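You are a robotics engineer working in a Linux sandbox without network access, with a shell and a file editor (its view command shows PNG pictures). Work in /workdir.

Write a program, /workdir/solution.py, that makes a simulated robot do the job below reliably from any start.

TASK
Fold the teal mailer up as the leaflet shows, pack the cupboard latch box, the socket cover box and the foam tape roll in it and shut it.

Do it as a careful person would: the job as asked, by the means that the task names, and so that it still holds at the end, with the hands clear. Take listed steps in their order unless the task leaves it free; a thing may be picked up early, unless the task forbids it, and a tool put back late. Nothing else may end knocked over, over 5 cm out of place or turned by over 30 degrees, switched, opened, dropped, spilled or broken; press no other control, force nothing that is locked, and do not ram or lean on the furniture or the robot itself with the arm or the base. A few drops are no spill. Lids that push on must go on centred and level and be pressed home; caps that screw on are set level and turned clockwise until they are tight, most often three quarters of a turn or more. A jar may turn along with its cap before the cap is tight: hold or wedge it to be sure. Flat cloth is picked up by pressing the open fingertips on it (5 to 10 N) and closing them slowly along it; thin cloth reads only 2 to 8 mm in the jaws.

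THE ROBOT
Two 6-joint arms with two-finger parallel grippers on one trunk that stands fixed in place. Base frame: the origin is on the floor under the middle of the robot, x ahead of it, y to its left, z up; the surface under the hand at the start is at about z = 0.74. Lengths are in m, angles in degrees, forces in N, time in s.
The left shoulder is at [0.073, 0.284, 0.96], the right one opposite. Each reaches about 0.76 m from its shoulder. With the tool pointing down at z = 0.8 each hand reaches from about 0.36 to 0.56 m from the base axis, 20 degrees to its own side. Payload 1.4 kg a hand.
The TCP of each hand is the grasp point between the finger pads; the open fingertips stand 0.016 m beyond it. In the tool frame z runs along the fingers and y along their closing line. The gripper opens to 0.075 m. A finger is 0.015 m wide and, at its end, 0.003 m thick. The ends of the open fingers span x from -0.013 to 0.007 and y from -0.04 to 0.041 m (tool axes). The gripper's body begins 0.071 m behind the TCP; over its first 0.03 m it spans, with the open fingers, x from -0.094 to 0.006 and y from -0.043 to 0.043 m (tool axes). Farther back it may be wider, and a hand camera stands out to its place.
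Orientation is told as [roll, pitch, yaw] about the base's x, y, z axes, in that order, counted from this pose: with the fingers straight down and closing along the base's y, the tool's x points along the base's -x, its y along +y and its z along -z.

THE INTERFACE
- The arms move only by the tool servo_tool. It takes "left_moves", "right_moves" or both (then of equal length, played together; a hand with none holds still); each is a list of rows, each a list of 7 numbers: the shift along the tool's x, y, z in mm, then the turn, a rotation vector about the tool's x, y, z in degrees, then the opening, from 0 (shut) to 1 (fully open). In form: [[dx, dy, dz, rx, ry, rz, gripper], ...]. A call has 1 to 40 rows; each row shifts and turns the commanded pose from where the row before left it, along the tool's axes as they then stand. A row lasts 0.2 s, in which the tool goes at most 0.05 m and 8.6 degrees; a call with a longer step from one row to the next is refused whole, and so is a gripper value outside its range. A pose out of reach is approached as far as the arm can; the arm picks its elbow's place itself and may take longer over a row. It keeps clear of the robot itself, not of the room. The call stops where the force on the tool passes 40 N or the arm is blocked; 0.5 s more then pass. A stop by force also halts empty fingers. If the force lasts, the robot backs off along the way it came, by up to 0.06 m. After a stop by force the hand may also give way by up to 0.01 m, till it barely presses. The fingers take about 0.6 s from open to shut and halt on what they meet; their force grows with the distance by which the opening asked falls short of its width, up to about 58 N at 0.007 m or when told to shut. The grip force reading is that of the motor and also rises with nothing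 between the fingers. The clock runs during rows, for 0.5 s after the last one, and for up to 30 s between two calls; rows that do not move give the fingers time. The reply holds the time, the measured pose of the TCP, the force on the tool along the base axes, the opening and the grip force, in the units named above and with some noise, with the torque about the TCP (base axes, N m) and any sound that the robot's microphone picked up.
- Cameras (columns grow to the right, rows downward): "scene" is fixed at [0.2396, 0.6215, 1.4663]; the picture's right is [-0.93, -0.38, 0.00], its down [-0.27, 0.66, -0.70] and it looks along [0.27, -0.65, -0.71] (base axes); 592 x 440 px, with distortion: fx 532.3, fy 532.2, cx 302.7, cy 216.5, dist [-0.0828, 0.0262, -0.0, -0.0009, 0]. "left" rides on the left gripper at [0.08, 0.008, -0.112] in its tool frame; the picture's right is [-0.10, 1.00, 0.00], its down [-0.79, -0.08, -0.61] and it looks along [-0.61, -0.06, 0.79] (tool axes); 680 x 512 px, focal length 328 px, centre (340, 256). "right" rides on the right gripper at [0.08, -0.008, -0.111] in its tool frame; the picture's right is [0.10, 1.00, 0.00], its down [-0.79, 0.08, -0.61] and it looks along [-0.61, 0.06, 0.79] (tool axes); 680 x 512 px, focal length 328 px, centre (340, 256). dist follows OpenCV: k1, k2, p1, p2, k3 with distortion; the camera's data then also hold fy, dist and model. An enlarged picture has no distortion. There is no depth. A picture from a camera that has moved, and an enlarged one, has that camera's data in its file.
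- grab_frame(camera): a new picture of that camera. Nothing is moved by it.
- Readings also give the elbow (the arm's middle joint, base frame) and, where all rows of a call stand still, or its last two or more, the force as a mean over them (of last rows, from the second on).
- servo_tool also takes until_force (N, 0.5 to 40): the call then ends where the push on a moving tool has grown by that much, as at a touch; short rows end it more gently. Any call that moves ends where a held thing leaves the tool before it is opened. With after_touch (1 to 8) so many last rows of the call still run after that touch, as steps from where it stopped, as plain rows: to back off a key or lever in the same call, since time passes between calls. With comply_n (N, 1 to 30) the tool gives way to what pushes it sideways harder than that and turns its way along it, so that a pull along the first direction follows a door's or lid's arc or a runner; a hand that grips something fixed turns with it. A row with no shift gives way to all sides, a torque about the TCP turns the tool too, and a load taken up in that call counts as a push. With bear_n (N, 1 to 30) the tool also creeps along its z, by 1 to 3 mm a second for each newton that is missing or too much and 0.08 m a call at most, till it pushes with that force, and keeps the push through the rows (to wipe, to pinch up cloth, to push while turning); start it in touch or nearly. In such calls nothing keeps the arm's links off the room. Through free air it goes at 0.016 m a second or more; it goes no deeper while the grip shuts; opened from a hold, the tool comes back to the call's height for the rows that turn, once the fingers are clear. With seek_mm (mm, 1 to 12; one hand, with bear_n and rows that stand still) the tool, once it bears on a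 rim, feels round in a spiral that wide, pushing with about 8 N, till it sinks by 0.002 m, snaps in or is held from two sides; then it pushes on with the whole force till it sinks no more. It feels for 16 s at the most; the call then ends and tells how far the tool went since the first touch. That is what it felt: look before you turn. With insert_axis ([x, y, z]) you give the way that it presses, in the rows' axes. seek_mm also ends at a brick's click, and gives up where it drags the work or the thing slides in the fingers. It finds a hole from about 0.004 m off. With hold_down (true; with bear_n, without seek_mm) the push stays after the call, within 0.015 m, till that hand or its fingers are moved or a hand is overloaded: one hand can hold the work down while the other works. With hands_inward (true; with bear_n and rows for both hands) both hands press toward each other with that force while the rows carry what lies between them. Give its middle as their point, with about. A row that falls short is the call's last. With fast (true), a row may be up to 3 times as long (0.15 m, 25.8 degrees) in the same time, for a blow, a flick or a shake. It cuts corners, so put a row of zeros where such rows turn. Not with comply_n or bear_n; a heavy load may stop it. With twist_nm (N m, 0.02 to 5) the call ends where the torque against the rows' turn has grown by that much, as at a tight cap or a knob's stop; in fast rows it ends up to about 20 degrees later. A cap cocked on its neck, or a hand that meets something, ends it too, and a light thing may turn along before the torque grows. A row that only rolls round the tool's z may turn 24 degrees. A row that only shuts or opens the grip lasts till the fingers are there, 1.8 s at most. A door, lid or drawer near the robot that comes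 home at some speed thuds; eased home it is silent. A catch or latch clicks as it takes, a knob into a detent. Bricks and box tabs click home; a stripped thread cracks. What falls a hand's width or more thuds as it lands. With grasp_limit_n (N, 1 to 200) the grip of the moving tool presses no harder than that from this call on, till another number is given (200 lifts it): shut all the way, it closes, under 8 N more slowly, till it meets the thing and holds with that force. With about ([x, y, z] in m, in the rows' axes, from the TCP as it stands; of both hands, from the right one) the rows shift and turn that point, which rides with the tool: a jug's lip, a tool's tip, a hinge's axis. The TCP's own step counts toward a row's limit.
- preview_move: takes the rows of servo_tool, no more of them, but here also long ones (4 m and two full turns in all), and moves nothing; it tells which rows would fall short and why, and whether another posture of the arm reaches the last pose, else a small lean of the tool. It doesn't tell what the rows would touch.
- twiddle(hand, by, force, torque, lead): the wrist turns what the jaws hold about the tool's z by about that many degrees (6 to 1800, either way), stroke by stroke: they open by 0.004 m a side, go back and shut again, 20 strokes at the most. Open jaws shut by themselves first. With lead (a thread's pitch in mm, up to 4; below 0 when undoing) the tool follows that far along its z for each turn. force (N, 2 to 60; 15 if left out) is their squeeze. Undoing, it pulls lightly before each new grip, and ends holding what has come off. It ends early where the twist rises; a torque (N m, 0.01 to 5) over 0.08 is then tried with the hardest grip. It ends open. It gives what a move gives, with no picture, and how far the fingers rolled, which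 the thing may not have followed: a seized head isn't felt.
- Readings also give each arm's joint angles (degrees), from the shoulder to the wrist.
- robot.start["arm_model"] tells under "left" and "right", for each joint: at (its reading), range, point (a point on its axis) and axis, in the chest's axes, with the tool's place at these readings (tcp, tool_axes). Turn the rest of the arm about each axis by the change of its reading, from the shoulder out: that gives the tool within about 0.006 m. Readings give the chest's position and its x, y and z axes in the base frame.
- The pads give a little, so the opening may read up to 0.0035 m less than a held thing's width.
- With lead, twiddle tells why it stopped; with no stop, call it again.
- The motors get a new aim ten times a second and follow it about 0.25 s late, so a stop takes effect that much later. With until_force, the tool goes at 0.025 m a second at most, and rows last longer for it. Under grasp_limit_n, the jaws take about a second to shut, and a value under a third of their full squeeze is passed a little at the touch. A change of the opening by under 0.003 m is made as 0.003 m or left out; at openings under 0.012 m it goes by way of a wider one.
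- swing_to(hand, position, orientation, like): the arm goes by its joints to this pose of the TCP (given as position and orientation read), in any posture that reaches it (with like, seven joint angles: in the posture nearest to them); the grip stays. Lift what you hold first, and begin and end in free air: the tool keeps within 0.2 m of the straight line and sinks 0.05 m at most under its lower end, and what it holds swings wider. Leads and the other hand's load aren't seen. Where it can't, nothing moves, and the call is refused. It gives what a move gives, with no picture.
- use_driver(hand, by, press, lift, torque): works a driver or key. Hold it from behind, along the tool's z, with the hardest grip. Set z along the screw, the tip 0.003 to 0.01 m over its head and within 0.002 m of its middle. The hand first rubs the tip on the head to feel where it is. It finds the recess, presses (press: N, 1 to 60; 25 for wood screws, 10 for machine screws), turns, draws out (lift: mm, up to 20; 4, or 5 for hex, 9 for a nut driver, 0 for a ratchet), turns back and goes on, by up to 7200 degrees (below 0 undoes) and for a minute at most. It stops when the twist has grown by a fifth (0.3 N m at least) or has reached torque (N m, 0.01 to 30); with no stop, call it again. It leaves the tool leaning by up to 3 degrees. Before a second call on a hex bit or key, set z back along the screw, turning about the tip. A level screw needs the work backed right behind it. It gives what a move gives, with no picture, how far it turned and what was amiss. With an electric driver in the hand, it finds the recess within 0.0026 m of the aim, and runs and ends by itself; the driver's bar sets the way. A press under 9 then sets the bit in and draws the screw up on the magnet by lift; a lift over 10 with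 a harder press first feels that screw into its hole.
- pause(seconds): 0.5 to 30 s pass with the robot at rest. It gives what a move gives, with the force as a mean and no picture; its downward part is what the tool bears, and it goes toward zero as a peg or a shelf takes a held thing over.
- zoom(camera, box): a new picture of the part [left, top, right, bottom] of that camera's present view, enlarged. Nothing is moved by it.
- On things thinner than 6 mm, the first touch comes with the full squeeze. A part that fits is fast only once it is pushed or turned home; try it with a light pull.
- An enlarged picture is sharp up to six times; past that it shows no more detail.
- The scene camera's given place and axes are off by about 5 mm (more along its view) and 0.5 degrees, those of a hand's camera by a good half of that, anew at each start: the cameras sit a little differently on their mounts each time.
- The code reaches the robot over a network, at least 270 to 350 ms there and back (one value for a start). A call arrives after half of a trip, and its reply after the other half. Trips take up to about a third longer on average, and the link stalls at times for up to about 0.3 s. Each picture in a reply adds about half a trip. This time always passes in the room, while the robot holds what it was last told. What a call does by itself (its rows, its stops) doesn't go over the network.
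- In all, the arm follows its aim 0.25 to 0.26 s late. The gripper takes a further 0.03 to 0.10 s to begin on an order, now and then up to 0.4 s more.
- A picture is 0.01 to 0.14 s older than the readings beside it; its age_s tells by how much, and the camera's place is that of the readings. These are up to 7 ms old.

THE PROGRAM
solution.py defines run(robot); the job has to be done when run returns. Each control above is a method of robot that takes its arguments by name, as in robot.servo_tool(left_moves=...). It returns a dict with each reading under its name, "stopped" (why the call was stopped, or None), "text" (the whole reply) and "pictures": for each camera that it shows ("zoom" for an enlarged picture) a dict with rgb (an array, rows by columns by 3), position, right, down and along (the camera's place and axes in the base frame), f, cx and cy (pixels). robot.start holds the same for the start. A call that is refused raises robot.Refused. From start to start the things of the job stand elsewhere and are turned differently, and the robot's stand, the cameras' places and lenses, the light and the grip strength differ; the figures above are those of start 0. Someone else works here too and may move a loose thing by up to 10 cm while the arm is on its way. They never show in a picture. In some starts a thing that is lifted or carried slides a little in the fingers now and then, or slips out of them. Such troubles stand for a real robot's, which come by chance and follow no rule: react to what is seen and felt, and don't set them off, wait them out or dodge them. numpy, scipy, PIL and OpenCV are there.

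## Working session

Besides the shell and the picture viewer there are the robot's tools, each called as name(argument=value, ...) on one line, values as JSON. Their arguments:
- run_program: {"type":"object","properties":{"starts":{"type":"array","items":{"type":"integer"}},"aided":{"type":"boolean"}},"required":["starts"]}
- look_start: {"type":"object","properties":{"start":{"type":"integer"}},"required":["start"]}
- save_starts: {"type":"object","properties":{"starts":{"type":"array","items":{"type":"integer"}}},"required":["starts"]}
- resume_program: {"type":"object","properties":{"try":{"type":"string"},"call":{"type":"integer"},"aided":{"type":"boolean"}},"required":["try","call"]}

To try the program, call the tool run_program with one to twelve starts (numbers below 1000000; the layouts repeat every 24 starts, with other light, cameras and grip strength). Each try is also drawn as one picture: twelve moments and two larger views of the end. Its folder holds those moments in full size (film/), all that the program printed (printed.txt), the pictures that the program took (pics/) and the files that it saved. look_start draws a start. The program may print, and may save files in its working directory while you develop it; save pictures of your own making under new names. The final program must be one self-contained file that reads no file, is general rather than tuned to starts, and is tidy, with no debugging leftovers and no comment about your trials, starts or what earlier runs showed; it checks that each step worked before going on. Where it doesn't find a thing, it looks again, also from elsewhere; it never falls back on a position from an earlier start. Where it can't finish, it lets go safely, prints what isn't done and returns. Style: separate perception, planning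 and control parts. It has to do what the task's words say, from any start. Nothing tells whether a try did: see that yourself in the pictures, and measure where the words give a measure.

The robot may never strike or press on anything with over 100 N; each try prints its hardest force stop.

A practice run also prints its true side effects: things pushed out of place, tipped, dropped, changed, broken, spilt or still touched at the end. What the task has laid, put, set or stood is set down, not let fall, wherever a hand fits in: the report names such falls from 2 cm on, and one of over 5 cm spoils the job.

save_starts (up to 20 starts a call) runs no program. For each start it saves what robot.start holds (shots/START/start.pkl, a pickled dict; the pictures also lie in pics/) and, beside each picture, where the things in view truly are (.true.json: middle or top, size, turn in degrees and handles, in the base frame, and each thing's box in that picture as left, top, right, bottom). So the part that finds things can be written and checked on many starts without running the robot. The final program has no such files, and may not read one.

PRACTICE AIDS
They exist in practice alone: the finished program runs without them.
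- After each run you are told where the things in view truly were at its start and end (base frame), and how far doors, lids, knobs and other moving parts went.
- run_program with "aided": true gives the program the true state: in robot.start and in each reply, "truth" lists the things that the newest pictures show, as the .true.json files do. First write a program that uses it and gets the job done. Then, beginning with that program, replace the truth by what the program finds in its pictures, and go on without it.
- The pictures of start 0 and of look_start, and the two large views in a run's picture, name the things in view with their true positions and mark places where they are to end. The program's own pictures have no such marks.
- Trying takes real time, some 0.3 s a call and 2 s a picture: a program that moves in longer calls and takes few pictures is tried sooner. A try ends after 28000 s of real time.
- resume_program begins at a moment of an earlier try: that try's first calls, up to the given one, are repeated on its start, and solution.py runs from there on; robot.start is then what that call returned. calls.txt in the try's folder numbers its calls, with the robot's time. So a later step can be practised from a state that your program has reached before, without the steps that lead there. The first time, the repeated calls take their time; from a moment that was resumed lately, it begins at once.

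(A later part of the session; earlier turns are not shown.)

run_program(starts=[0,9,10,2,4,12,17,22], aided=true)

```text
start 0: the program ran to its end; ended at 499 s after 325 calls; force stops 0; side effects: none; picture: runs/066_start0/film.png
truly, at the start (base frame, m): teal mailer middle [0.33, -0.142, 0.741], turned -84.0 degrees; cupboard latch box middle [0.353, 0.232, 0.749], turned -51.0 degrees; teal mailer inside top [0.334, -0.141, 0.743], turned -84.0 degrees; socket cover box middle [0.511, -0.332, 0.748], turned -111.0 degrees; foam tape roll middle [0.357, -0.535, 0.748], turned -3.0 degrees; teal mailer left front ear middle [0.228, -0.039, 0.741], turned to -0.0 degrees (shut 90.0, open 0.0); teal mailer left outer wall middle [0.315, -0.013, 0.741], turned to -0.0 degrees (shut 90.0, open 0.0); teal mailer left wall top middle [0.31, 0.027, 0.741], turned to 0.0 degrees (shut 90.0, open 0.0); teal mailer left inner wall middle [0.306, 0.066, 0.741], turned to 0.0 degrees (shut 90.0, open 0.0); teal mailer front wall middle [0.24, -0.152, 0.741], turned to 0.0 degrees (shut 90.0, open 0.0); teal mailer left back ear middle [0.405, -0.019, 0.741], turned to 0.0 degrees (shut 90.0, open 0.0); teal mailer right front ear middle [0.254, -0.265, 0.741], turned to -0.0 degrees (shut 90.0, open 0.0); teal mailer right outer wall middle [0.344, -0.271, 0.741], turned to -0.0 degrees (shut 90.0, open 0.0); teal mailer right wall top middle [0.349, -0.311, 0.741], turned to 0.0 degrees (shut 90.0, open 0.0); teal mailer back wall middle [0.42, -0.132, 0.741], turned to -0.0 degrees (shut 90.0, open 0.0); teal mailer right inner wall middle [0.353, -0.35, 0.741], turned to 0.0 degrees (shut 90.0, open 0.0)
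truly, at the end (base frame, m): teal mailer middle [0.403, 0.008, 0.741], turned 3.0 degrees; socket cover box middle [0.475, -0.484, 0.748], turned 179.0 degrees; foam tape roll middle [0.357, -0.535, 0.748], turned -3.0 degrees; teal mailer back wall middle [0.4, 0.065, 0.778], turned to 86.0 degrees (shut 90.0, open 0.0); teal mailer lid middle [0.401, 0.062, 0.867], turned to 9.8 degrees (shut 90.0, open 0.0); teal mailer front wall middle [0.405, -0.048, 0.778], turned to 86.6 degrees (shut 90.0, open 0.0); teal mailer left back ear middle [0.287, 0.062, 0.776], turned to -5.2 degrees (shut 90.0, open 0.0); teal mailer right back ear middle [0.514, 0.072, 0.776], turned to -5.2 degrees (shut 90.0, open 0.0); teal mailer left lid wing middle [0.292, 0.057, 0.866], turned to 0.0 degrees (shut 90.0, open 0.0); teal mailer left front ear middle [0.292, -0.056, 0.776], turned to -7.8 degrees (shut 90.0, open 0.0); teal mailer right lid wing middle [0.51, 0.067, 0.866], turned to 0.0 degrees (shut 90.0, open 0.0); teal mailer tuck flap middle [0.401, 0.054, 0.951], turned to -0.7 degrees (shut 90.0, open 0.0); teal mailer left outer wall middle [0.273, 0.002, 0.742], turned to 0.1 degrees (shut 90.0, open 0.0); teal mailer right outer wall middle [0.533, 0.014, 0.742], turned to 0.2 degrees (shut 90.0, open 0.0); teal mailer left wall top middle [0.233, 0.001, 0.742], turned to -0.1 degrees (shut 90.0, open 0.0); teal mailer right wall top middle [0.573, 0.016, 0.742], turned to -0.1 degrees (shut 90.0, open 0.0)
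truly, parts that move: teal mailer left front ear turns from 90 (shut) to 0 (open) degrees: -0 at the start, -20.2 to -0 on the way, -7.8 at the end; teal mailer left outer wall turns from 90 (shut) to 0 (open) degrees: -0 at the start, -0 to 0.6 on the way, 0.1 at the end; teal mailer left wall top turns from 90 (shut) to 0 (open) degrees: 0 at the start, -0.1 to 0 on the way, -0.1 at the end; teal mailer left inner wall turns from 90 (shut) to 0 (open) degrees: 0 at the start, 0 to 0.1 on the way, 0.1 at the end; teal mailer front wall turns from 90 (shut) to 0 (open) degrees: 0 at the start, 0 to 145.5 on the way, 86.6 at the end; teal mailer left back ear turns from 90 (shut) to 0 (open) degrees: 0 at the start, -17.1 to 0.5 on the way, -5.2 at the end; teal mailer right front ear turns from 90 (shut) to 0 (open) degrees: -0 at the start, -1.1 to 0.1 on the way, -1.1 at the end; teal mailer right outer wall turns from 90 (shut) to 0 (open) degrees: -0 at the start, -0 to 0.6 on the way, 0.2 at the end
498 TROUBLE 325 could not set the front wall upright
498 FAILED in 6

start 9: the program ran to its end; ended at 571 s after 361 calls; force stops 0; side effects: none; picture: runs/066_start9/film.png
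truly, at the start (base frame, m): teal mailer middle [0.438, -0.071, 0.741], turned -89.0 degrees; cupboard latch box middle [0.394, 0.411, 0.749], turned 21.0 degrees; teal mailer inside top [0.442, -0.071, 0.743], turned -89.0 degrees; socket cover box middle [0.618, -0.295, 0.748], turned -68.0 degrees; foam tape roll middle [0.293, -0.255, 0.748], turned -163.0 degrees; teal mailer right front ear middle [0.351, -0.186, 0.741], turned to -0.0 degrees (shut 90.0, open 0.0); teal mailer right outer wall middle [0.44, -0.201, 0.741], turned to -0.0 degrees (shut 90.0, open 0.0); teal mailer front wall middle [0.347, -0.073, 0.741], turned to -0.0 degrees (shut 90.0, open 0.0); teal mailer right wall top middle [0.441, -0.241, 0.741], turned to 0.0 degrees (shut 90.0, open 0.0); teal mailer left front ear middle [0.346, 0.041, 0.741], turned to -0.0 degrees (shut 90.0, open 0.0); teal mailer right inner wall middle [0.442, -0.28, 0.741], turned to 0.0 degrees (shut 90.0, open 0.0); teal mailer right back ear middle [0.529, -0.183, 0.741], turned to 0.0 degrees (shut 90.0, open 0.0); teal mailer left outer wall middle [0.435, 0.059, 0.741], turned to -0.0 degrees (shut 90.0, open 0.0); teal mailer back wall middle [0.528, -0.069, 0.741], turned to -0.0 degrees (shut 90.0, open 0.0); teal mailer left wall top middle [0.434, 0.099, 0.741], turned to 0.0 degrees (shut 90.0, open 0.0); teal mailer left inner wall middle [0.434, 0.138, 0.741], turned to 0.0 degrees (shut 90.0, open 0.0)
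truly, at the end (base frame, m): teal mailer middle [0.408, 0.013, 0.741], turned 178.0 degrees; cupboard latch box middle [0.391, 0.484, 0.749], turned 2.0 degrees; socket cover box middle [0.388, -0.486, 0.748], turned 180.0 degrees; foam tape roll middle [0.506, -0.487, 0.748], turned -163.0 degrees; teal mailer lid middle [0.406, -0.04, 0.867], turned to 8.8 degrees (shut 90.0, open 0.0); teal mailer right lid wing middle [0.297, -0.035, 0.866], turned to 0.3 degrees (shut 90.0, open 0.0); teal mailer tuck flap middle [0.406, -0.032, 0.951], turned to -0.8 degrees (shut 90.0, open 0.0); teal mailer right front ear middle [0.297, 0.076, 0.776], turned to -3.9 degrees (shut 90.0, open 0.0); teal mailer front wall middle [0.411, 0.07, 0.778], turned to 85.7 degrees (shut 90.0, open 0.0); teal mailer back wall middle [0.406, -0.043, 0.778], turned to 86.8 degrees (shut 90.0, open 0.0); teal mailer right back ear middle [0.292, -0.042, 0.776], turned to -8.0 degrees (shut 90.0, open 0.0); teal mailer left lid wing middle [0.515, -0.044, 0.866], turned to 0.0 degrees (shut 90.0, open 0.0); teal mailer left front ear middle [0.524, 0.067, 0.776], turned to -3.9 degrees (shut 90.0, open 0.0); teal mailer left back ear middle [0.52, -0.051, 0.776], turned to -8.0 degrees (shut 90.0, open 0.0); teal mailer right outer wall middle [0.278, 0.018, 0.742], turned to 0.1 degrees (shut 90.0, open 0.0); teal mailer right wall top middle [0.239, 0.02, 0.742], turned to -0.2 degrees (shut 90.0, open 0.0)
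truly, parts that move: teal mailer right front ear turns from 90 (shut) to 0 (open) degrees: -0 at the start, -16.3 to -0 on the way, -3.9 at the end; teal mailer right outer wall turns from 90 (shut) to 0 (open) degrees: -0 at the start, -0 to 0.6 on the way, 0.1 at the end; teal mailer front wall turns from 90 (shut) to 0 (open) degrees: -0 at the start, -0 to 144.1 on the way, 85.7 at the end; teal mailer right wall top turns from 90 (shut) to 0 (open) degrees: 0 at the start, -0.2 to 0 on the way, -0.2 at the end; teal mailer left front ear turns from 90 (shut) to 0 (open) degrees: -0 at the start, -16.3 to -0 on the way, -3.9 at the end; teal mailer right inner wall turns from 90 (shut) to 0 (open) degrees: 0 at the start, 0 to 0.1 on the way, 0.1 at the end; teal mailer right back ear turns from 90 (shut) to 0 (open) degrees: 0 at the start, -20.3 to 0.3 on the way, -8 at the end; teal mailer left outer wall turns from 90 (shut) to 0 (open) degrees: -0 at the start, -0 to 0.1 on the way, 0 at the end
559 TROUBLE 344 a pose is out of the right arm's reach
563 TROUBLE 349 a pose is out of the right arm's reach
563 TROUBLE 352 a pose is out of the right arm's reach
563 TROUBLE 355 a pose is out of the right arm's reach
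563 TROUBLE 358 a pose is out of the right arm's reach
563 TROUBLE 361 could not slide the mailer to its place
563 FAILED in 7

start 10: the program ran to its end; ended at 994 s after 596 calls; force stops 3, the hardest at 40 N; side effects: none; picture: runs/066_start10/film.png
truly, at the start (base frame, m): teal mailer middle [0.379, -0.05, 0.741], turned -86.0 degrees; cupboard latch box middle [0.507, 0.376, 0.749], turned -176.0 degrees; teal mailer inside top [0.382, -0.049, 0.743], turned -86.0 degrees; socket cover box middle [0.301, -0.363, 0.748], turned 26.0 degrees; foam tape roll middle [0.462, -0.394, 0.748], turned 134.0 degrees; teal mailer left front ear middle [0.281, 0.057, 0.741], turned to -0.0 degrees (shut 90.0, open 0.0); teal mailer right inner wall middle [0.394, -0.258, 0.741], turned to 0.0 degrees (shut 90.0, open 0.0); teal mailer right wall top middle [0.391, -0.219, 0.741], turned to 0.0 degrees (shut 90.0, open 0.0); teal mailer front wall middle [0.289, -0.056, 0.741], turned to -0.0 degrees (shut 90.0, open 0.0); teal mailer right outer wall middle [0.388, -0.179, 0.741], turned to -0.0 degrees (shut 90.0, open 0.0); teal mailer left outer wall middle [0.369, 0.08, 0.741], turned to -0.0 degrees (shut 90.0, open 0.0); teal mailer right front ear middle [0.298, -0.17, 0.741], turned to -0.0 degrees (shut 90.0, open 0.0); teal mailer left wall top middle [0.366, 0.12, 0.741], turned to 0.0 degrees (shut 90.0, open 0.0); teal mailer left inner wall middle [0.363, 0.159, 0.741], turned to 0.0 degrees (shut 90.0, open 0.0); teal mailer right back ear middle [0.476, -0.157, 0.741], turned to 0.0 degrees (shut 90.0, open 0.0); teal mailer left back ear middle [0.459, 0.071, 0.741], turned to 0.0 degrees (shut 90.0, open 0.0)
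truly, at the end (base frame, m): teal mailer middle [0.419, 0.046, 0.741], turned -86.0 degrees; cupboard latch box middle [0.388, 0.484, 0.749], turned 180.0 degrees; teal mailer inside top [0.423, 0.046, 0.743], turned -86.0 degrees; socket cover box middle [0.507, -0.47, 0.748], turned -2.0 degrees; foam tape roll middle [0.384, -0.487, 0.748], turned 134.0 degrees; teal mailer left lid wing middle [0.458, 0.158, 0.866], turned to 1.1 degrees (shut 90.0, open 0.0); teal mailer left wall top middle [0.413, 0.136, 0.815], turned to 89.7 degrees (shut 90.0, open 0.0); teal mailer left outer wall middle [0.413, 0.139, 0.778], turned to 89.6 degrees (shut 90.0, open 0.0); teal mailer lid middle [0.466, 0.049, 0.867], turned to 6.8 degrees (shut 90.0, open 0.0); teal mailer tuck flap middle [0.456, 0.048, 0.951], turned to -0.6 degrees (shut 90.0, open 0.0); teal mailer front wall middle [0.366, 0.042, 0.778], turned to 90.5 degrees (shut 90.0, open 0.0); teal mailer back wall middle [0.473, 0.05, 0.778], turned to 90.3 degrees (shut 90.0, open 0.0); teal mailer right front ear middle [0.395, -0.043, 0.776], turned to 96.8 degrees (shut 90.0, open 0.0); teal mailer right inner wall middle [0.427, -0.06, 0.827], turned to 73.5 degrees (shut 90.0, open 0.0); teal mailer right back ear middle [0.455, -0.038, 0.776], turned to 98.5 degrees (shut 90.0, open 0.0); teal mailer right lid wing middle [0.473, -0.06, 0.866], turned to 0.9 degrees (shut 90.0, open 0.0)
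truly, parts that move: teal mailer left front ear turns from 90 (shut) to 0 (open) degrees: -0 at the start, -14.2 to 165.8 on the way, 89.5 at the end; teal mailer right inner wall turns from 90 (shut) to 0 (open) degrees: 0 at the start, -0.1 to 99.9 on the way, 73.5 at the end; teal mailer right wall top turns from 90 (shut) to 0 (open) degrees: 0 at the start, -0.1 to 96.6 on the way, 19.5 at the end; teal mailer front wall turns from 90 (shut) to 0 (open) degrees: -0 at the start, -0.1 to 143.3 on the way, 90.5 at the end; teal mailer right outer wall turns from 90 (shut) to 0 (open) degrees: -0 at the start, -0 to 90.4 on the way, 55.2 at the end; teal mailer left outer wall turns from 90 (shut) to 0 (open) degrees: -0 at the start, -0 to 90.5 on the way, 89.6 at the end; teal mailer right front ear turns from 90 (shut) to 0 (open) degrees: -0 at the start, -14.2 to 162.5 on the way, 96.8 at the end; teal mailer left wall top turns from 90 (shut) to 0 (open) degrees: 0 at the start, -0.2 to 90.4 on the way, 89.7 at the end
261 TROUBLE 183 a move was stopped: stopped in row 18 (right hand): the force on the tool passed its limit at 40 N (the readings are from after the stop); the commanded pose is now the measured one
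878 TROUBLE 523 the mailer is not to be made out
934 TROUBLE 556 a move was stopped: stopped in row 13 (left hand): the force on the tool passed its limit at 40 N (the readings are from after the stop); the commanded pose is now the measured one
974 TROUBLE 581 a move was stopped: stopped in row 22 (right hand): the force on the tool passed its limit at 40 N (the readings are from after the stop); the commanded pose is now the measured one
994 TROUBLE 596 could not lock the right side wall
994 FAILED in 10

start 2: the program ran to its end; ended at 539 s after 334 calls; force stops 0; side effects: none; picture: runs/066_start2/film.png
truly, at the start (base frame, m): teal mailer middle [0.504, 0.009, 0.741], turned 28.0 degrees; cupboard latch box middle [0.529, 0.346, 0.749], turned 89.0 degrees; teal mailer inside top [0.502, 0.012, 0.743], turned 28.0 degrees; socket cover box middle [0.462, -0.471, 0.748], turned 52.0 degrees; foam tape roll middle [0.412, -0.282, 0.748], turned -80.0 degrees; teal mailer left lid wing middle [0.325, 0.116, 0.741], turned to 0.0 degrees (shut 90.0, open 0.0); teal mailer left back ear middle [0.362, 0.035, 0.741], turned to 0.0 degrees (shut 90.0, open 0.0); teal mailer left front ear middle [0.445, -0.123, 0.741], turned to -0.0 degrees (shut 90.0, open 0.0); teal mailer lid middle [0.421, 0.168, 0.741], turned to -0.0 degrees (shut 90.0, open 0.0); teal mailer left inner wall middle [0.319, -0.088, 0.741], turned to -0.0 degrees (shut 90.0, open 0.0); teal mailer left wall top middle [0.354, -0.07, 0.741], turned to -0.0 degrees (shut 90.0, open 0.0); teal mailer tuck flap middle [0.381, 0.243, 0.741], turned to -0.0 degrees (shut 90.0, open 0.0); teal mailer back wall middle [0.462, 0.089, 0.741], turned to -0.0 degrees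 (shut 90.0, open 0.0); teal mailer left outer wall middle [0.389, -0.052, 0.741], turned to -0.0 degrees (shut 90.0, open 0.0); teal mailer front wall middle [0.546, -0.071, 0.741], turned to -0.0 degrees (shut 90.0, open 0.0); teal mailer right lid wing middle [0.518, 0.218, 0.741], turned to 0.0 degrees (shut 90.0, open 0.0)
truly, at the end (base frame, m): teal mailer middle [0.42, -0.103, 0.741], turned 1.0 degrees; cupboard latch box middle [0.412, 0.483, 0.749], turned 0.0 degrees; socket cover box middle [0.403, -0.488, 0.748], turned 2.0 degrees; teal mailer front wall middle [0.421, -0.164, 0.777], turned to 78.9 degrees (shut 90.0, open 0.0); teal mailer back wall middle [0.419, -0.046, 0.778], turned to 85.1 degrees (shut 90.0, open 0.0); teal mailer lid middle [0.419, -0.047, 0.867], turned to 9.3 degrees (shut 90.0, open 0.0); teal mailer left front ear middle [0.307, -0.166, 0.776], turned to -1.1 degrees (shut 90.0, open 0.0); teal mailer left back ear middle [0.305, -0.047, 0.776], turned to -1.0 degrees (shut 90.0, open 0.0); teal mailer left lid wing middle [0.31, -0.048, 0.866], turned to -0.0 degrees (shut 90.0, open 0.0); teal mailer right back ear middle [0.533, -0.044, 0.776], turned to -1.0 degrees (shut 90.0, open 0.0); teal mailer right lid wing middle [0.528, -0.046, 0.866], turned to 0.1 degrees (shut 90.0, open 0.0); teal mailer left outer wall middle [0.29, -0.105, 0.741], turned to -0.4 degrees (shut 90.0, open 0.0); teal mailer right outer wall middle [0.55, -0.102, 0.742], turned to 0.1 degrees (shut 90.0, open 0.0); teal mailer tuck flap middle [0.419, -0.053, 0.952], turned to -0.7 degrees (shut 90.0, open 0.0); teal mailer left wall top middle [0.25, -0.105, 0.741], turned to -0.2 degrees (shut 90.0, open 0.0); teal mailer right wall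 top middle [0.59, -0.101, 0.742], turned to -0.1 degrees (shut 90.0, open 0.0)
truly, parts that move: teal mailer left lid wing turns from 90 (shut) to 0 (open) degrees: 0 at the start, 0 to 0 on the way, -0 at the end; teal mailer left back ear turns from 90 (shut) to 0 (open) degrees: 0 at the start, -14.4 to 0 on the way, -1 at the end; teal mailer left front ear turns from 90 (shut) to 0 (open) degrees: -0 at the start, -1.1 to 0.1 on the way, -1.1 at the end; teal mailer lid turns from 90 (shut) to 0 (open) degrees: -0 at the start, -0 to 28.4 on the way, 9.3 at the end; teal mailer left inner wall turns from 90 (shut) to 0 (open) degrees: -0 at the start, -0 to -0 on the way, -0 at the end; teal mailer left wall top turns from 90 (shut) to 0 (open) degrees: -0 at the start, -0.2 to -0 on the way, -0.2 at the end; teal mailer tuck flap turns from 90 (shut) to 0 (open) degrees: -0 at the start, -1.3 to 9.2 on the way, -0.7 at the end; teal mailer back wall turns from 90 (shut) to 0 (open) degrees: -0 at the start, -0 to 143.1 on the way, 85.1 at the end
481 TROUBLE 304 the mailer is not to be made out
538 TROUBLE 334 could not set the back wall upright
538 FAILED in 6

start 4: the program ran to its end; ended at 745 s after 454 calls; force stops 0; side effects: kit mailer is still touched; picture: runs/066_start4/film.png
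truly, at the start (base frame, m): teal mailer middle [0.487, 0.087, 0.741], turned -151.0 degrees; cupboard latch box middle [0.403, 0.36, 0.749], turned -57.0 degrees; teal mailer inside top [0.489, 0.083, 0.743], turned -151.0 degrees; socket cover box middle [0.292, -0.254, 0.748], turned 103.0 degrees; foam tape roll middle [0.516, -0.43, 0.748], turned -46.0 degrees; teal mailer right inner wall middle [0.303, -0.013, 0.741], turned to 0.0 degrees (shut 90.0, open 0.0); teal mailer right front ear middle [0.344, 0.111, 0.741], turned to -0.0 degrees (shut 90.0, open 0.0); teal mailer right wall top middle [0.338, 0.006, 0.741], turned to 0.0 degrees (shut 90.0, open 0.0); teal mailer right back ear middle [0.43, -0.046, 0.741], turned to 0.0 degrees (shut 90.0, open 0.0); teal mailer right outer wall middle [0.373, 0.025, 0.741], turned to -0.0 degrees (shut 90.0, open 0.0); teal mailer right lid wing middle [0.477, -0.122, 0.741], turned to 0.0 degrees (shut 90.0, open 0.0); teal mailer front wall middle [0.444, 0.166, 0.741], turned to 0.0 degrees (shut 90.0, open 0.0); teal mailer back wall middle [0.53, 0.007, 0.741], turned to -0.0 degrees (shut 90.0, open 0.0); teal mailer lid middle [0.573, -0.071, 0.741], turned to -0.0 degrees (shut 90.0, open 0.0); teal mailer left front ear middle [0.544, 0.22, 0.741], turned to -0.0 degrees (shut 90.0, open 0.0); teal mailer tuck flap middle [0.614, -0.145, 0.741], turned to -0.0 degrees (shut 90.0, open 0.0)
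truly, at the end (base frame, m): teal mailer middle [0.413, 0.002, 0.741], turned -90.0 degrees; cupboard latch box middle [0.389, 0.485, 0.749], turned 0.0 degrees; socket cover box middle [0.507, -0.459, 0.748], turned 0.0 degrees; teal mailer right wall top middle [0.413, -0.168, 0.742], turned to -0.1 degrees (shut 90.0, open 0.0); teal mailer right inner wall middle [0.413, -0.207, 0.742], turned to -0.1 degrees (shut 90.0, open 0.0); teal mailer front wall middle [0.347, 0.002, 0.776], turned to 71.6 degrees (shut 90.0, open 0.0); teal mailer back wall middle [0.475, 0.002, 0.777], turned to 77.4 degrees (shut 90.0, open 0.0); teal mailer right outer wall middle [0.413, -0.128, 0.742], turned to 0.1 degrees (shut 90.0, open 0.0); teal mailer left outer wall middle [0.412, 0.132, 0.742], turned to 0.1 degrees (shut 90.0, open 0.0); teal mailer right back ear middle [0.48, -0.111, 0.775], turned to -13.0 degrees (shut 90.0, open 0.0); teal mailer left front ear middle [0.347, 0.116, 0.775], turned to -1.0 degrees (shut 90.0, open 0.0); teal mailer left back ear middle [0.479, 0.116, 0.775], turned to -12.6 degrees (shut 90.0, open 0.0); teal mailer right front ear middle [0.37, -0.084, 0.782], turned to 98.8 degrees (shut 90.0, open 0.0); teal mailer right lid wing middle [0.488, -0.107, 0.864], turned to 0.0 degrees (shut 90.0, open 0.0); teal mailer left wall top middle [0.412, 0.172, 0.742], turned to 0.0 degrees (shut 90.0, open 0.0); teal mailer lid middle [0.488, 0.002, 0.865], turned to 7.0 degrees (shut 90.0, open 0.0)
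truly, parts that move: teal mailer right inner wall turns from 90 (shut) to 0 (open) degrees: 0 at the start, -0.2 to 0.1 on the way, -0.1 at the end; teal mailer right front ear turns from 90 (shut) to 0 (open) degrees: -0 at the start, -12.9 to 165.6 on the way, 98.8 at the end; teal mailer right wall top turns from 90 (shut) to 0 (open) degrees: 0 at the start, -0.1 to 0 on the way, -0.1 at the end; teal mailer right back ear turns from 90 (shut) to 0 (open) degrees: 0 at the start, -27.9 to 0.1 on the way, -13 at the end; teal mailer right outer wall turns from 90 (shut) to 0 (open) degrees: -0 at the start, -0 to 0.2 on the way, 0.1 at the end; teal mailer right lid wing turns from 90 (shut) to 0 (open) degrees: 0 at the start, 0 to 0.1 on the way, 0 at the end; teal mailer front wall turns from 90 (shut) to 0 (open) degrees: 0 at the start, 0 to 142.7 on the way, 71.6 at the end; teal mailer back wall turns from 90 (shut) to 0 (open) degrees: -0 at the start, -0 to 148.4 on the way, 77.4 at the end
174 TROUBLE 127 a move was stopped: stopped in row 3 (left hand): the held thing left the tool; the commanded pose is now the measured one
744 TROUBLE 454 could not fold the right back ear in
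744 FAILED in 8

start 12: the program ran to its end; ended at 730 s after 456 calls; force stops 1, the hardest at 40 N; side effects: none; picture: runs/066_start12/film.png
truly, at the start (base frame, m): teal mailer middle [0.43, -0.122, 0.741], turned -81.0 degrees; cupboard latch box middle [0.514, 0.366, 0.749], turned -165.0 degrees; teal mailer inside top [0.434, -0.121, 0.743], turned -81.0 degrees; socket cover box middle [0.459, -0.463, 0.748], turned 156.0 degrees; foam tape roll middle [0.6, -0.406, 0.748], turned 82.0 degrees; teal mailer right front ear middle [0.36, -0.248, 0.741], turned to -0.0 degrees (shut 90.0, open 0.0); teal mailer front wall middle [0.341, -0.136, 0.741], turned to -0.0 degrees (shut 90.0, open 0.0); teal mailer left front ear middle [0.323, -0.023, 0.741], turned to -0.0 degrees (shut 90.0, open 0.0); teal mailer right outer wall middle [0.451, -0.25, 0.741], turned to -0.0 degrees (shut 90.0, open 0.0); teal mailer right wall top middle [0.457, -0.289, 0.741], turned to 0.0 degrees (shut 90.0, open 0.0); teal mailer left wall top middle [0.402, 0.046, 0.741], turned to 0.0 degrees (shut 90.0, open 0.0); teal mailer left outer wall middle [0.409, 0.007, 0.741], turned to -0.0 degrees (shut 90.0, open 0.0); teal mailer left inner wall middle [0.396, 0.085, 0.741], turned to 0.0 degrees (shut 90.0, open 0.0); teal mailer right inner wall middle [0.464, -0.328, 0.741], turned to 0.0 degrees (shut 90.0, open 0.0); teal mailer right back ear middle [0.536, -0.22, 0.741], turned to 0.0 degrees (shut 90.0, open 0.0); teal mailer left back ear middle [0.499, 0.005, 0.741], turned to 0.0 degrees (shut 90.0, open 0.0)
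truly, at the end (base frame, m): teal mailer middle [0.407, -0.002, 0.741], turned 174.0 degrees; cupboard latch box middle [0.421, 0.488, 0.749], turned -179.0 degrees; socket cover box middle [0.459, -0.463, 0.748], turned 156.0 degrees; foam tape roll middle [0.38, -0.544, 0.748], turned 78.0 degrees; teal mailer lid middle [0.403, -0.049, 0.866], turned to 9.1 degrees (shut 90.0, open 0.0); teal mailer tuck flap middle [0.404, -0.038, 0.951], turned to -0.9 degrees (shut 90.0, open 0.0); teal mailer right lid wing middle [0.294, -0.039, 0.866], turned to -0.0 degrees (shut 90.0, open 0.0); teal mailer right front ear middle [0.3, 0.066, 0.776], turned to -1.1 degrees (shut 90.0, open 0.0); teal mailer back wall middle [0.402, -0.056, 0.778], turned to 89.2 degrees (shut 90.0, open 0.0); teal mailer front wall middle [0.413, 0.055, 0.778], turned to 84.6 degrees (shut 90.0, open 0.0); teal mailer right back ear middle [0.289, -0.05, 0.776], turned to -12.5 degrees (shut 90.0, open 0.0); teal mailer left lid wing middle [0.511, -0.06, 0.866], turned to -0.1 degrees (shut 90.0, open 0.0); teal mailer left back ear middle [0.514, -0.073, 0.776], turned to -12.5 degrees (shut 90.0, open 0.0); teal mailer left front ear middle [0.526, 0.044, 0.776], turned to -1.1 degrees (shut 90.0, open 0.0); teal mailer right outer wall middle [0.278, 0.011, 0.741], turned to -1.3 degrees (shut 90.0, open 0.0); teal mailer right wall top middle [0.238, 0.014, 0.74], turned to -0.2 degrees (shut 90.0, open 0.0)
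truly, parts that move: teal mailer right front ear turns from 90 (shut) to 0 (open) degrees: -0 at the start, -12.3 to 0.1 on the way, -1.1 at the end; teal mailer front wall turns from 90 (shut) to 0 (open) degrees: -0 at the start, -0 to 142.4 on the way, 84.6 at the end; teal mailer left front ear turns from 90 (shut) to 0 (open) degrees: -0 at the start, -12.3 to 0.3 on the way, -1.1 at the end; teal mailer right outer wall turns from 90 (shut) to 0 (open) degrees: -0 at the start, -1.7 to -0 on the way, -1.3 at the end; teal mailer right wall top turns from 90 (shut) to 0 (open) degrees: 0 at the start, -0.2 to 0 on the way, -0.2 at the end; teal mailer left wall top turns from 90 (shut) to 0 (open) degrees: 0 at the start, -0.1 to 0 on the way, 0 at the end; teal mailer left outer wall turns from 90 (shut) to 0 (open) degrees: -0 at the start, -0 to 0.6 on the way, -0 at the end; teal mailer left inner wall turns from 90 (shut) to 0 (open) degrees: 0 at the start, 0 to 0 on the way, 0 at the end
230 TROUBLE 164 a move was stopped: stopped in row 15 (right hand): the force on the tool passed its limit at 40 N (the readings are from after the stop); the commanded pose is now the measured one
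718 TROUBLE 439 a pose is out of the right arm's reach
722 TROUBLE 444 a pose is out of the right arm's reach
722 TROUBLE 447 a pose is out of the right arm's reach
722 TROUBLE 450 a pose is out of the right arm's reach
722 TROUBLE 453 a pose is out of the right arm's reach
722 TROUBLE 456 could not slide the mailer to its place
722 FAILED in 7

start 17: the program ran to its end; ended at 852 s after 529 calls; force stops 1, the hardest at 40 N; side effects: none; picture: runs/066_start17/film.png
truly, at the start (base frame, m): teal mailer middle [0.455, -0.011, 0.741], turned 125.0 degrees; cupboard latch box middle [0.441, 0.298, 0.749], turned -16.0 degrees; teal mailer inside top [0.452, -0.013, 0.743], turned 125.0 degrees; socket cover box middle [0.23, -0.325, 0.748], turned -100.0 degrees; foam tape roll middle [0.525, -0.406, 0.748], turned 116.0 degrees; teal mailer left lid wing middle [0.37, -0.202, 0.741], turned to 0.0 degrees (shut 90.0, open 0.0); teal mailer right wall top middle [0.358, 0.129, 0.741], turned to 0.0 degrees (shut 90.0, open 0.0); teal mailer right outer wall middle [0.381, 0.096, 0.741], turned to -0.0 degrees (shut 90.0, open 0.0); teal mailer right inner wall middle [0.336, 0.161, 0.741], turned to 0.0 degrees (shut 90.0, open 0.0); teal mailer right back ear middle [0.317, 0.032, 0.741], turned to 0.0 degrees (shut 90.0, open 0.0); teal mailer left back ear middle [0.447, -0.155, 0.741], turned to 0.0 degrees (shut 90.0, open 0.0); teal mailer lid middle [0.308, -0.113, 0.741], turned to -0.0 degrees (shut 90.0, open 0.0); teal mailer tuck flap middle [0.238, -0.162, 0.741], turned to -0.0 degrees (shut 90.0, open 0.0); teal mailer right front ear middle [0.463, 0.134, 0.741], turned to -0.0 degrees (shut 90.0, open 0.0);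 teal mailer right lid wing middle [0.246, -0.023, 0.741], turned to 0.0 degrees (shut 90.0, open 0.0); teal mailer back wall middle [0.381, -0.062, 0.741], turned to -0.0 degrees (shut 90.0, open 0.0)
truly, at the end (base frame, m): teal mailer middle [0.307, -0.168, 0.741], turned -120.0 degrees; cupboard latch box middle [0.388, 0.486, 0.749], turned 0.0 degrees; teal mailer inside top [0.31, -0.17, 0.743], turned -120.0 degrees; socket cover box middle [0.267, -0.489, 0.748], turned -177.0 degrees; foam tape roll middle [0.386, -0.487, 0.748], turned 116.0 degrees; teal mailer right lid wing middle [0.317, -0.3, 0.864], turned to 0.1 degrees (shut 90.0, open 0.0); teal mailer tuck flap middle [0.376, -0.208, 0.95], turned to 0.0 degrees (shut 90.0, open 0.0); teal mailer lid middle [0.372, -0.206, 0.864], turned to 11.6 degrees (shut 90.0, open 0.0); teal mailer right back ear middle [0.293, -0.278, 0.781], turned to 60.3 degrees (shut 90.0, open 0.0); teal mailer back wall middle [0.362, -0.2, 0.777], turned to 75.3 degrees (shut 90.0, open 0.0); teal mailer right front ear middle [0.234, -0.231, 0.777], turned to 87.4 degrees (shut 90.0, open 0.0); teal mailer right outer wall middle [0.242, -0.281, 0.745], turned to 5.4 degrees (shut 90.0, open 0.0); teal mailer right wall top middle [0.222, -0.315, 0.749], turned to -1.4 degrees (shut 90.0, open 0.0); teal mailer left lid wing middle [0.426, -0.111, 0.864], turned to 1.3 degrees (shut 90.0, open 0.0); teal mailer right inner wall middle [0.202, -0.349, 0.751], turned to -1.4 degrees (shut 90.0, open 0.0); teal mailer front wall middle [0.259, -0.141, 0.778], turned to 88.2 degrees (shut 90.0, open 0.0)
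truly, parts that move: teal mailer left lid wing turns from 90 (shut) to 0 (open) degrees: 0 at the start, 0 to 1.3 on the way, 1.3 at the end; teal mailer right wall top turns from 90 (shut) to 0 (open) degrees: 0 at the start, -1.4 to 3.6 on the way, -1.4 at the end; teal mailer right outer wall turns from 90 (shut) to 0 (open) degrees: -0 at the start, -0.3 to 12.2 on the way, 5.4 at the end; teal mailer right inner wall turns from 90 (shut) to 0 (open) degrees: 0 at the start, -1.4 to 3.4 on the way, -1.4 at the end; teal mailer right back ear turns from 90 (shut) to 0 (open) degrees: 0 at the start, -13.9 to 157.5 on the way, 60.3 at the end; teal mailer left back ear turns from 90 (shut) to 0 (open) degrees: 0 at the start, -13.9 to 169.5 on the way, 100.4 at the end; teal mailer lid turns from 90 (shut) to 0 (open) degrees: -0 at the start, -0 to 34.4 on the way, 11.6 at the end; teal mailer tuck flap turns from 90 (shut) to 0 (open) degrees: -0 at the start, -1.4 to 9.8 on the way, 0 at the end
745 TROUBLE 472 a move was stopped: stopped in row 1 (right hand): the force on the tool passed its limit at 40 N (the readings are from after the stop); the commanded pose is now the measured one
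783 TROUBLE 490 the mailer is not to be made out
791 TROUBLE 492 a pose is out of the right arm's reach
813 TROUBLE 505 a move was stopped: stopped in row 8 (left hand): the held thing left the tool; the commanded pose is now the measured one
828 TROUBLE 514 the right arm would meet the robot or a joint's end
842 TROUBLE 524 the right arm would meet the robot or a joint's end
850 TROUBLE 529 could not lock the left side wall
850 FAILED in 9

start 22: the program ran to its end; ended at 629 s after 364 calls; force stops 0; side effects: kit mailer is still touched; kit mailer lid is still touched; picture: runs/066_start22/film.png
truly, at the start (base frame, m): teal mailer middle [0.428, -0.055, 0.741], turned -47.0 degrees; cupboard latch box middle [0.392, 0.286, 0.749], turned 95.0 degrees; teal mailer inside top [0.43, -0.052, 0.743], turned -47.0 degrees; socket cover box middle [0.444, -0.342, 0.748], turned -27.0 degrees; foam tape roll middle [0.332, -0.235, 0.748], turned 61.0 degrees; teal mailer left wall top middle [0.311, 0.068, 0.741], turned to 0.0 degrees (shut 90.0, open 0.0); teal mailer left inner wall middle [0.284, 0.097, 0.741], turned to 0.0 degrees (shut 90.0, open 0.0); teal mailer left outer wall middle [0.338, 0.039, 0.741], turned to -0.0 degrees (shut 90.0, open 0.0); teal mailer left front ear middle [0.284, -0.033, 0.741], turned to -0.0 degrees (shut 90.0, open 0.0); teal mailer left back ear middle [0.414, 0.089, 0.741], turned to 0.0 degrees (shut 90.0, open 0.0); teal mailer front wall middle [0.362, -0.117, 0.741], turned to 0.0 degrees (shut 90.0, open 0.0); teal mailer right front ear middle [0.441, -0.199, 0.741], turned to -0.0 degrees (shut 90.0, open 0.0); teal mailer back wall middle [0.493, 0.008, 0.741], turned to -0.0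 degrees (shut 90.0, open 0.0); teal mailer left lid wing middle [0.482, 0.147, 0.741], turned to 0.0 degrees (shut 90.0, open 0.0); teal mailer right outer wall middle [0.517, -0.149, 0.741], turned to -0.0 degrees (shut 90.0, open 0.0); teal mailer lid middle [0.558, 0.069, 0.741], turned to -0.0 degrees (shut 90.0, open 0.0)
truly, at the end (base frame, m): teal mailer middle [0.41, -0.039, 0.741], turned 2.0 degrees; cupboard latch box middle [0.39, 0.485, 0.749], turned 0.0 degrees; teal mailer inside top [0.41, -0.035, 0.743], turned 2.0 degrees; socket cover box middle [0.387, -0.488, 0.748], turned -1.0 degrees; foam tape roll middle [0.269, -0.49, 0.748], turned 64.0 degrees; teal mailer front wall middle [0.413, -0.103, 0.776], turned to 73.3 degrees (shut 90.0, open 0.0); teal mailer back wall middle [0.407, 0.052, 0.741], turned to -0.0 degrees (shut 90.0, open 0.0); teal mailer lid middle [0.403, 0.135, 0.765], turned to 26.9 degrees (shut 90.0, open 0.0); teal mailer left front ear middle [0.299, -0.108, 0.775], turned to 0.0 degrees (shut 90.0, open 0.0); teal mailer left outer wall middle [0.281, -0.044, 0.742], turned to 0.1 degrees (shut 90.0, open 0.0); teal mailer left lid wing middle [0.295, 0.13, 0.765], turned to -1.1 degrees (shut 90.0, open 0.0); teal mailer left back ear middle [0.293, 0.045, 0.742], turned to 0.2 degrees (shut 90.0, open 0.0); teal mailer right lid wing middle [0.512, 0.139, 0.765], turned to -1.1 degrees (shut 90.0, open 0.0); teal mailer right back ear middle [0.521, 0.055, 0.742], turned to 0.2 degrees (shut 90.0, open 0.0); teal mailer tuck flap middle [0.401, 0.204, 0.765], turned to -72.4 degrees (shut 90.0, open 0.0); teal mailer right front ear middle [0.527, -0.099, 0.775], turned to 0.0 degrees (shut 90.0, open 0.0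)
truly, parts that move: teal mailer left wall top turns from 90 (shut) to 0 (open) degrees: 0 at the start, -0.2 to 0 on the way, -0.2 at the end; teal mailer left inner wall turns from 90 (shut) to 0 (open) degrees: 0 at the start, 0 to 0.1 on the way, 0 at the end; teal mailer left outer wall turns from 90 (shut) to 0 (open) degrees: -0 at the start, -0 to 0.3 on the way, 0.1 at the end; teal mailer left front ear turns from 90 (shut) to 0 (open) degrees: -0 at the start, -0 to -0 on the way, 0 at the end; teal mailer left back ear turns from 90 (shut) to 0 (open) degrees: 0 at the start, 0 to 0.3 on the way, 0.2 at the end; teal mailer front wall turns from 90 (shut) to 0 (open) degrees: 0 at the start, 0 to 129 on the way, 73.3 at the end; teal mailer right front ear turns from 90 (shut) to 0 (open) degrees: -0 at the start, -0 to 0.1 on the way, 0 at the end; teal mailer back wall turns from 90 (shut) to 0 (open) degrees: -0 at the start, -0.1 to 50 on the way, -0 at the end
433 TROUBLE 289 the left arm would meet the robot or a joint's end
474 TROUBLE 303 the left arm would meet the robot or a joint's end
513 TROUBLE 317 the left arm would meet the robot or a joint's end
553 TROUBLE 331 the left arm would meet the robot or a joint's end
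627 TROUBLE 364 could not raise the back wall
627 FAILED in 5
```

```bash
cd /workdir; for s in 0 9 2 12; do echo "#### $s"; sed -n '/== 6/,$p' runs/066_start$s/log.txt | cut -c1-170 | grep -v peek | head -40; done
```

```text
#### 0
367 == 6 set both walls upright
397 look#15 n273 l3 0.6s [407. -50.  93.] back=83 front=78 lid=11
409   lag 279 l at [-2. 10. 16.] short by [-5.  2. -7.]
422 look#16 n286 l3 0.7s [408. -64.  93.] back=86 front=78 lid=11 ERR LBE=5 RBE=5
434   lag 292 r at [ 1. 10. 19.] short by [ 9. -0. -3.]
447 look#17 n299 r3 0.7s [409. -41.  93.] back=86 front=85 lid=10 ERR LBE=5 RBE=5
472 look#18 n312 r3 0.6s [408. -15.  93.] back=86 front=85 lid=10 ERR LBE=5 RBE=5
484   lag 318 r at [ 3. 10. 13.] short by [  5.   2. -11.]
498 look#19 n325 r3 0.7s [406.   8.  93.] back=86 front=87 lid=10 ERR LBE=5 RBE=5 LFE=8
498   fallback
498 TROUBLE 325 could not set the front wall upright
498 FAILED in 6 
#### 9
426 == 6 set both walls upright
468 look#15 n296 r4 1.8s [410.  48. -92.] back=84 front=77 lid=11
483   lag 304 r at [ -2. -10.  16.] short by [ -2.  -1. -11.]
497 look#16 n311 r3 0.7s [410.  60. -92.] back=87 front=77 lid=10 ERR back=6 lid=-7 RBE=8 LBE=7
497   fallback
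522 look#17 n324 l3 1.2s [410.  37. -93.] back=87 front=84 lid=9 ERR lid=-5
549 look#18 n337 l3 0.6s [409.  17. -93.] back=87 front=86 lid=9 ERR lid=-5 LFE=4
552 CK 7 338
552 == 7 turn the mailer to the front
559 TROUBLE 344 a pose is out of the right arm's reach
563 look#19 n349 l3 0.2s [406.  14. -92.] 
563 TROUBLE 349 a pose is out of the right arm's reach
563 look#20 n352 l3 0.1s [406.  14. -92.] 
563 TROUBLE 352 a pose is out of the right arm's reach
563 look#21 n355 l3 0.2s [406.  14. -92.] 
563 TROUBLE 355 a pose is out of the right arm's reach
563 look#22 n358 l3 0.2s [406.  14. -92.] 
563 TROUBLE 358 a pose is out of the right arm's reach
563 look#23 n361 l3 0.1s [406.  14. -92.] 
563 TROUBLE 361 could not slide the mailer to its place
563 FAILED in 7 
#### 2
416 == 6 set both walls upright
433   lag 288 l at [-1. 10. 19.] short by [-27. -10.  21.]
481 TROUBLE 304 the mailer is not to be made out
481 look#17 n304 l6 11.5s [409. -29.  93.] back=60 front=78 lid=8 ERR front=11 back=29 x=-14 y=38
481   fallback
499   lag 314 l at [-2. 10. 16.] short by [-12.  -1.  -1.]
512 look#18 n321 l3 0.7s [421. -83.  91.] back=83 front=79 lid=9
524   lag 327 l at [-3. 10. 13.] short by [-9.  2. -7.]
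538 look#19 n334 l3 0.6s [ 420. -100.   91.] back=85 front=79 lid=9
538 TROUBLE 334 could not set the back wall upright
538 FAILED in 6 
#### 12
597 == 6 set both walls upright
614   lag 382 r at [ -1. -10.  19.] short by [-9.  0. -9.]
627 look#31 n389 r3 0.8s [408.  47. -92.] back=85 front=76 lid=10
639   lag 395 r at [ -2. -10.  16.] short by [ -5.  -0. -19.]
652 look#32 n402 r3 0.7s [409.  56. -93.] back=89 front=74 lid=10 ERR RBE=12 LBE=11
652   fallback
664   lag 408 l at [  1. -10.  19.] short by [25.  6. 22.]
678 look#33 n415 l3 1.0s [413.  23. -94.] back=89 front=76 lid=9
708 look#34 n432 l3 0.6s [407.  -2. -96.] back=89 front=85 lid=9
711 CK 7 433
711 == 7 turn the mailer to the front
718 TROUBLE 439 a pose is out of the right arm's reach
722 look#35 n444 l3 0.1s [406.  -3. -96.] 
722 TROUBLE 444 a pose is out of the right arm's reach
722 look#36 n447 l3 0.1s [406.  -3. -96.] 
722 TROUBLE 447 a pose is out of the right arm's reach
722 look#37 n450 l3 0.1s [406.  -3. -95.] 
722 TROUBLE 450 a pose is out of the right arm's reach
722 look#38 n453 l3 0.1s [406.  -3. -95.] 
722 TROUBLE 453 a pose is out of the right arm's reach
722 look#39 n456 l3 0.1s [406.  -3. -96.] 
722 TROUBLE 456 could not slide the mailer to its place
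722 FAILED in 7 
```

```bash
cd /workdir; for s in 4; do echo "#### $s"; sed -n '/== 6/,$p' runs/066_start$s/log.txt | cut -c1-170 | grep -v peek | head -50; done; echo "### 22"; sed -n '/== 4/,$p' runs/066_start22/log.txt | cut -c1-190 | head -50
```

```text
#### 4
489 == 6 set both walls upright
513   lag 330 r at [ -1. -10.  19.] short by [-7.  1. -6.]
526 look#16 n337 r3 0.6s [407.  47. -93.] back=85 front=78 lid=9
538   lag 343 r at [ -2. -10.  16.] short by [ -2.   1. -17.]
552 look#17 n350 r3 0.6s [407.  59. -93.] back=89 front=73 lid=8 ERR RBE=13 LBE=12
552   fallback
578 look#18 n363 l3 1.0s [406.  36. -93.] back=89 front=85 lid=7
581 CK 7 364
581 == 7 turn the mailer to the front
593 look#19 n374 l2 0.1s [408.  32. -93.] 
600   grip left 2.5
608 look#20 n384 l2 0.1s [407.   5. -19.] 
617 look#21 n388 l2 0.1s [405.   6. -19.] 
624   grip left 2.7
631 look#22 n398 l2 0.1s [413.   1.  -0.] 
633 CK 8 399
633 == 8 fold the four ears in
638 look#23 n402 l1 0.1s [415.   3.   0.] 
645   lag 406 l at [ 7. 38.  2.] short by [13. -5.  5.]
648 look#24 n409 r1 0.0s [410.   3.  -0.] 
657   lag 413 r at [-31. -57.  20.] short by [10. -3. -3.]
669 look#25 n418 r2 0.6s [411.   4.  -0.] RFE=99 front=72
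674 look#26 n421 r1 0.1s [409.   5.   0.]  ERR x=-4
682   lag 425 r at [ 37. -54.  20.] short by [-12.   1. -11.]
694 look#27 n430 r2 0.5s [412.   4.  -0.] RBE=-13 back=82
698 look#28 n433 r1 0.0s [409.   5.   0.] 
707   lag 437 r at [ 40. -52.  20.] short by [-12.   3. -11.]
719 look#29 n442 r2 0.6s [411.   4.  -0.] RBE=-13 back=81
723 look#30 n445 r1 0.1s [409.   5.   0.]  ERR x=-4
731   lag 449 r at [ 43. -51.  20.] short by [-11.   2.  -9.]
744 look#31 n454 r2 0.3s [411.   4.  -0.] RBE=-13 back=77
744 TROUBLE 454 could not fold the right back ear in
744 FAILED in 8 
### 22
287 == 4 raise the front wall
294 look#4 n209 l1 0.1s [430. -63.  76.] 
301   lag 213 l at [12. 25.  2.] short by [-3. -8.  4.]
303 look#5 n216 r1 0.0s [428. -62.  76.] 
312   lag 220 r at [-89.  30.  44.] short by [5. 4. 7.]
315 look#6 n224 r2 0.1s [430. -63.  76.] front=7
340 look#7 n235 r2 0.2s [430. -62.  76.] front=75 ERR front=19
340   fallback
343 CK 5 236
343 == 5 raise the back wall
352 look#8 n243 r1 0.0s [430. -62.  76.] 
358   grip right 2.7
365 look#9 n253 r2 0.3s [409. -33.  92.] 
369 look#10 n257 r2 0.1s [410. -33.  92.] 
378 look#11 n264 l1 0.1s [404. -32.  92.] 
392 look#12 n272 l2 0.4s [404. -32.  92.] back=-0 lid=10
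404   lag 276 l at [34. 10. 55.] short by [-13.   4. -23.]
414   lag 279 l at [105.  10.  45.] short by [  2.   2. -10.]
433   preview 289 left hand would fall short: row 27, 28, 29, 30, 31, 32, 33, 34 (row 27: the arm would meet the other arm; short by 0.002 m and 4.0 degrees; no clear p
433 TROUBLE 289 the left arm would meet the robot or a joint's end
433 look#13 n289 l5 12.9s [404. -32.  92.] back=23 lid=63 flap=-8 ERR lid=-54 back=37 flap=8 x=-6 y=8
433   fallback
452   lag 293 l at [34. 10. 55.] short by [ -5.   1. -15.]
461   lag 296 l at [105.  10.  45.] short by [  3.   3. -11.]
474   preview 303 left hand would fall short: row 11, 12 (row 11: the arm would meet the other arm; short by 0.006 m and 3.0 degrees; no clear posture reaches the last 
474 TROUBLE 303 the left arm would meet the robot or a joint's end
474 look#14 n303 l4 7.9s [410. -40.  92.] back=19 lid=75 flap=-18 ERR lid=-66 back=41 flap=18
474   fallback
491   lag 307 l at [34. 10. 55.] short by [ 35.   2. -65.]
501   lag 310 l at [105.  10.  45.] short by [  4.  -1. -25.]
513   preview 317 left hand would fall short: row 11, 12 (row 11: the arm would meet the other arm; short by 0.006 m and 3.0 degrees; no clear posture reaches the last 
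513 TROUBLE 317 the left arm would meet the robot or a joint's end
513 look#15 n317 l4 7.6s [410. -40.  92.] back=6 lid=72 flap=-84 ERR flap=84 lid=-63 back=54 LW=7 RW=7
513   fallback
530   lag 321 l at [34. 10. 55.] short by [ 17.   3. -28.]
540   lag 324 l at [105.  10.  45.] short by [  2.   1. -58.]
553   preview 331 left hand would fall short: row 11, 12 (row 11: the arm would meet the other arm; short by 0.005 m and 3.0 degrees; no clear posture reaches the last 
553 TROUBLE 331 the left arm would meet the robot or a joint's end
553 look#16 n331 l4 8.9s [410. -39.  92.] back=5 lid=62 flap=-83 ERR lid=-54 flap=83 back=55 LW=-6 RW=-6
553   fallback
580 look#17 n341 l3 1.6s [411. -39.  92.] back=-0 lid=28 flap=-77 ERR flap=48
580   fallback
588 look#18 n346 l3 1.2s [408. -38.  92.] 
600   lag 350 l at [238.  10. 117.] short by [30.  4.  1.]
604 look#19 n354 l2 0.8s [409. -40.  92.] back=12 lid=65 ERR back=18 flap=-6 lid=-47
604   fallback
627 look#20 n364 l3 2.0s [411. -39.  92.] back=-0 lid=27 flap=-72 ERR flap=41
627   fallback
627 TROUBLE 364 could not raise the back wall
627 FAILED in 5 
```

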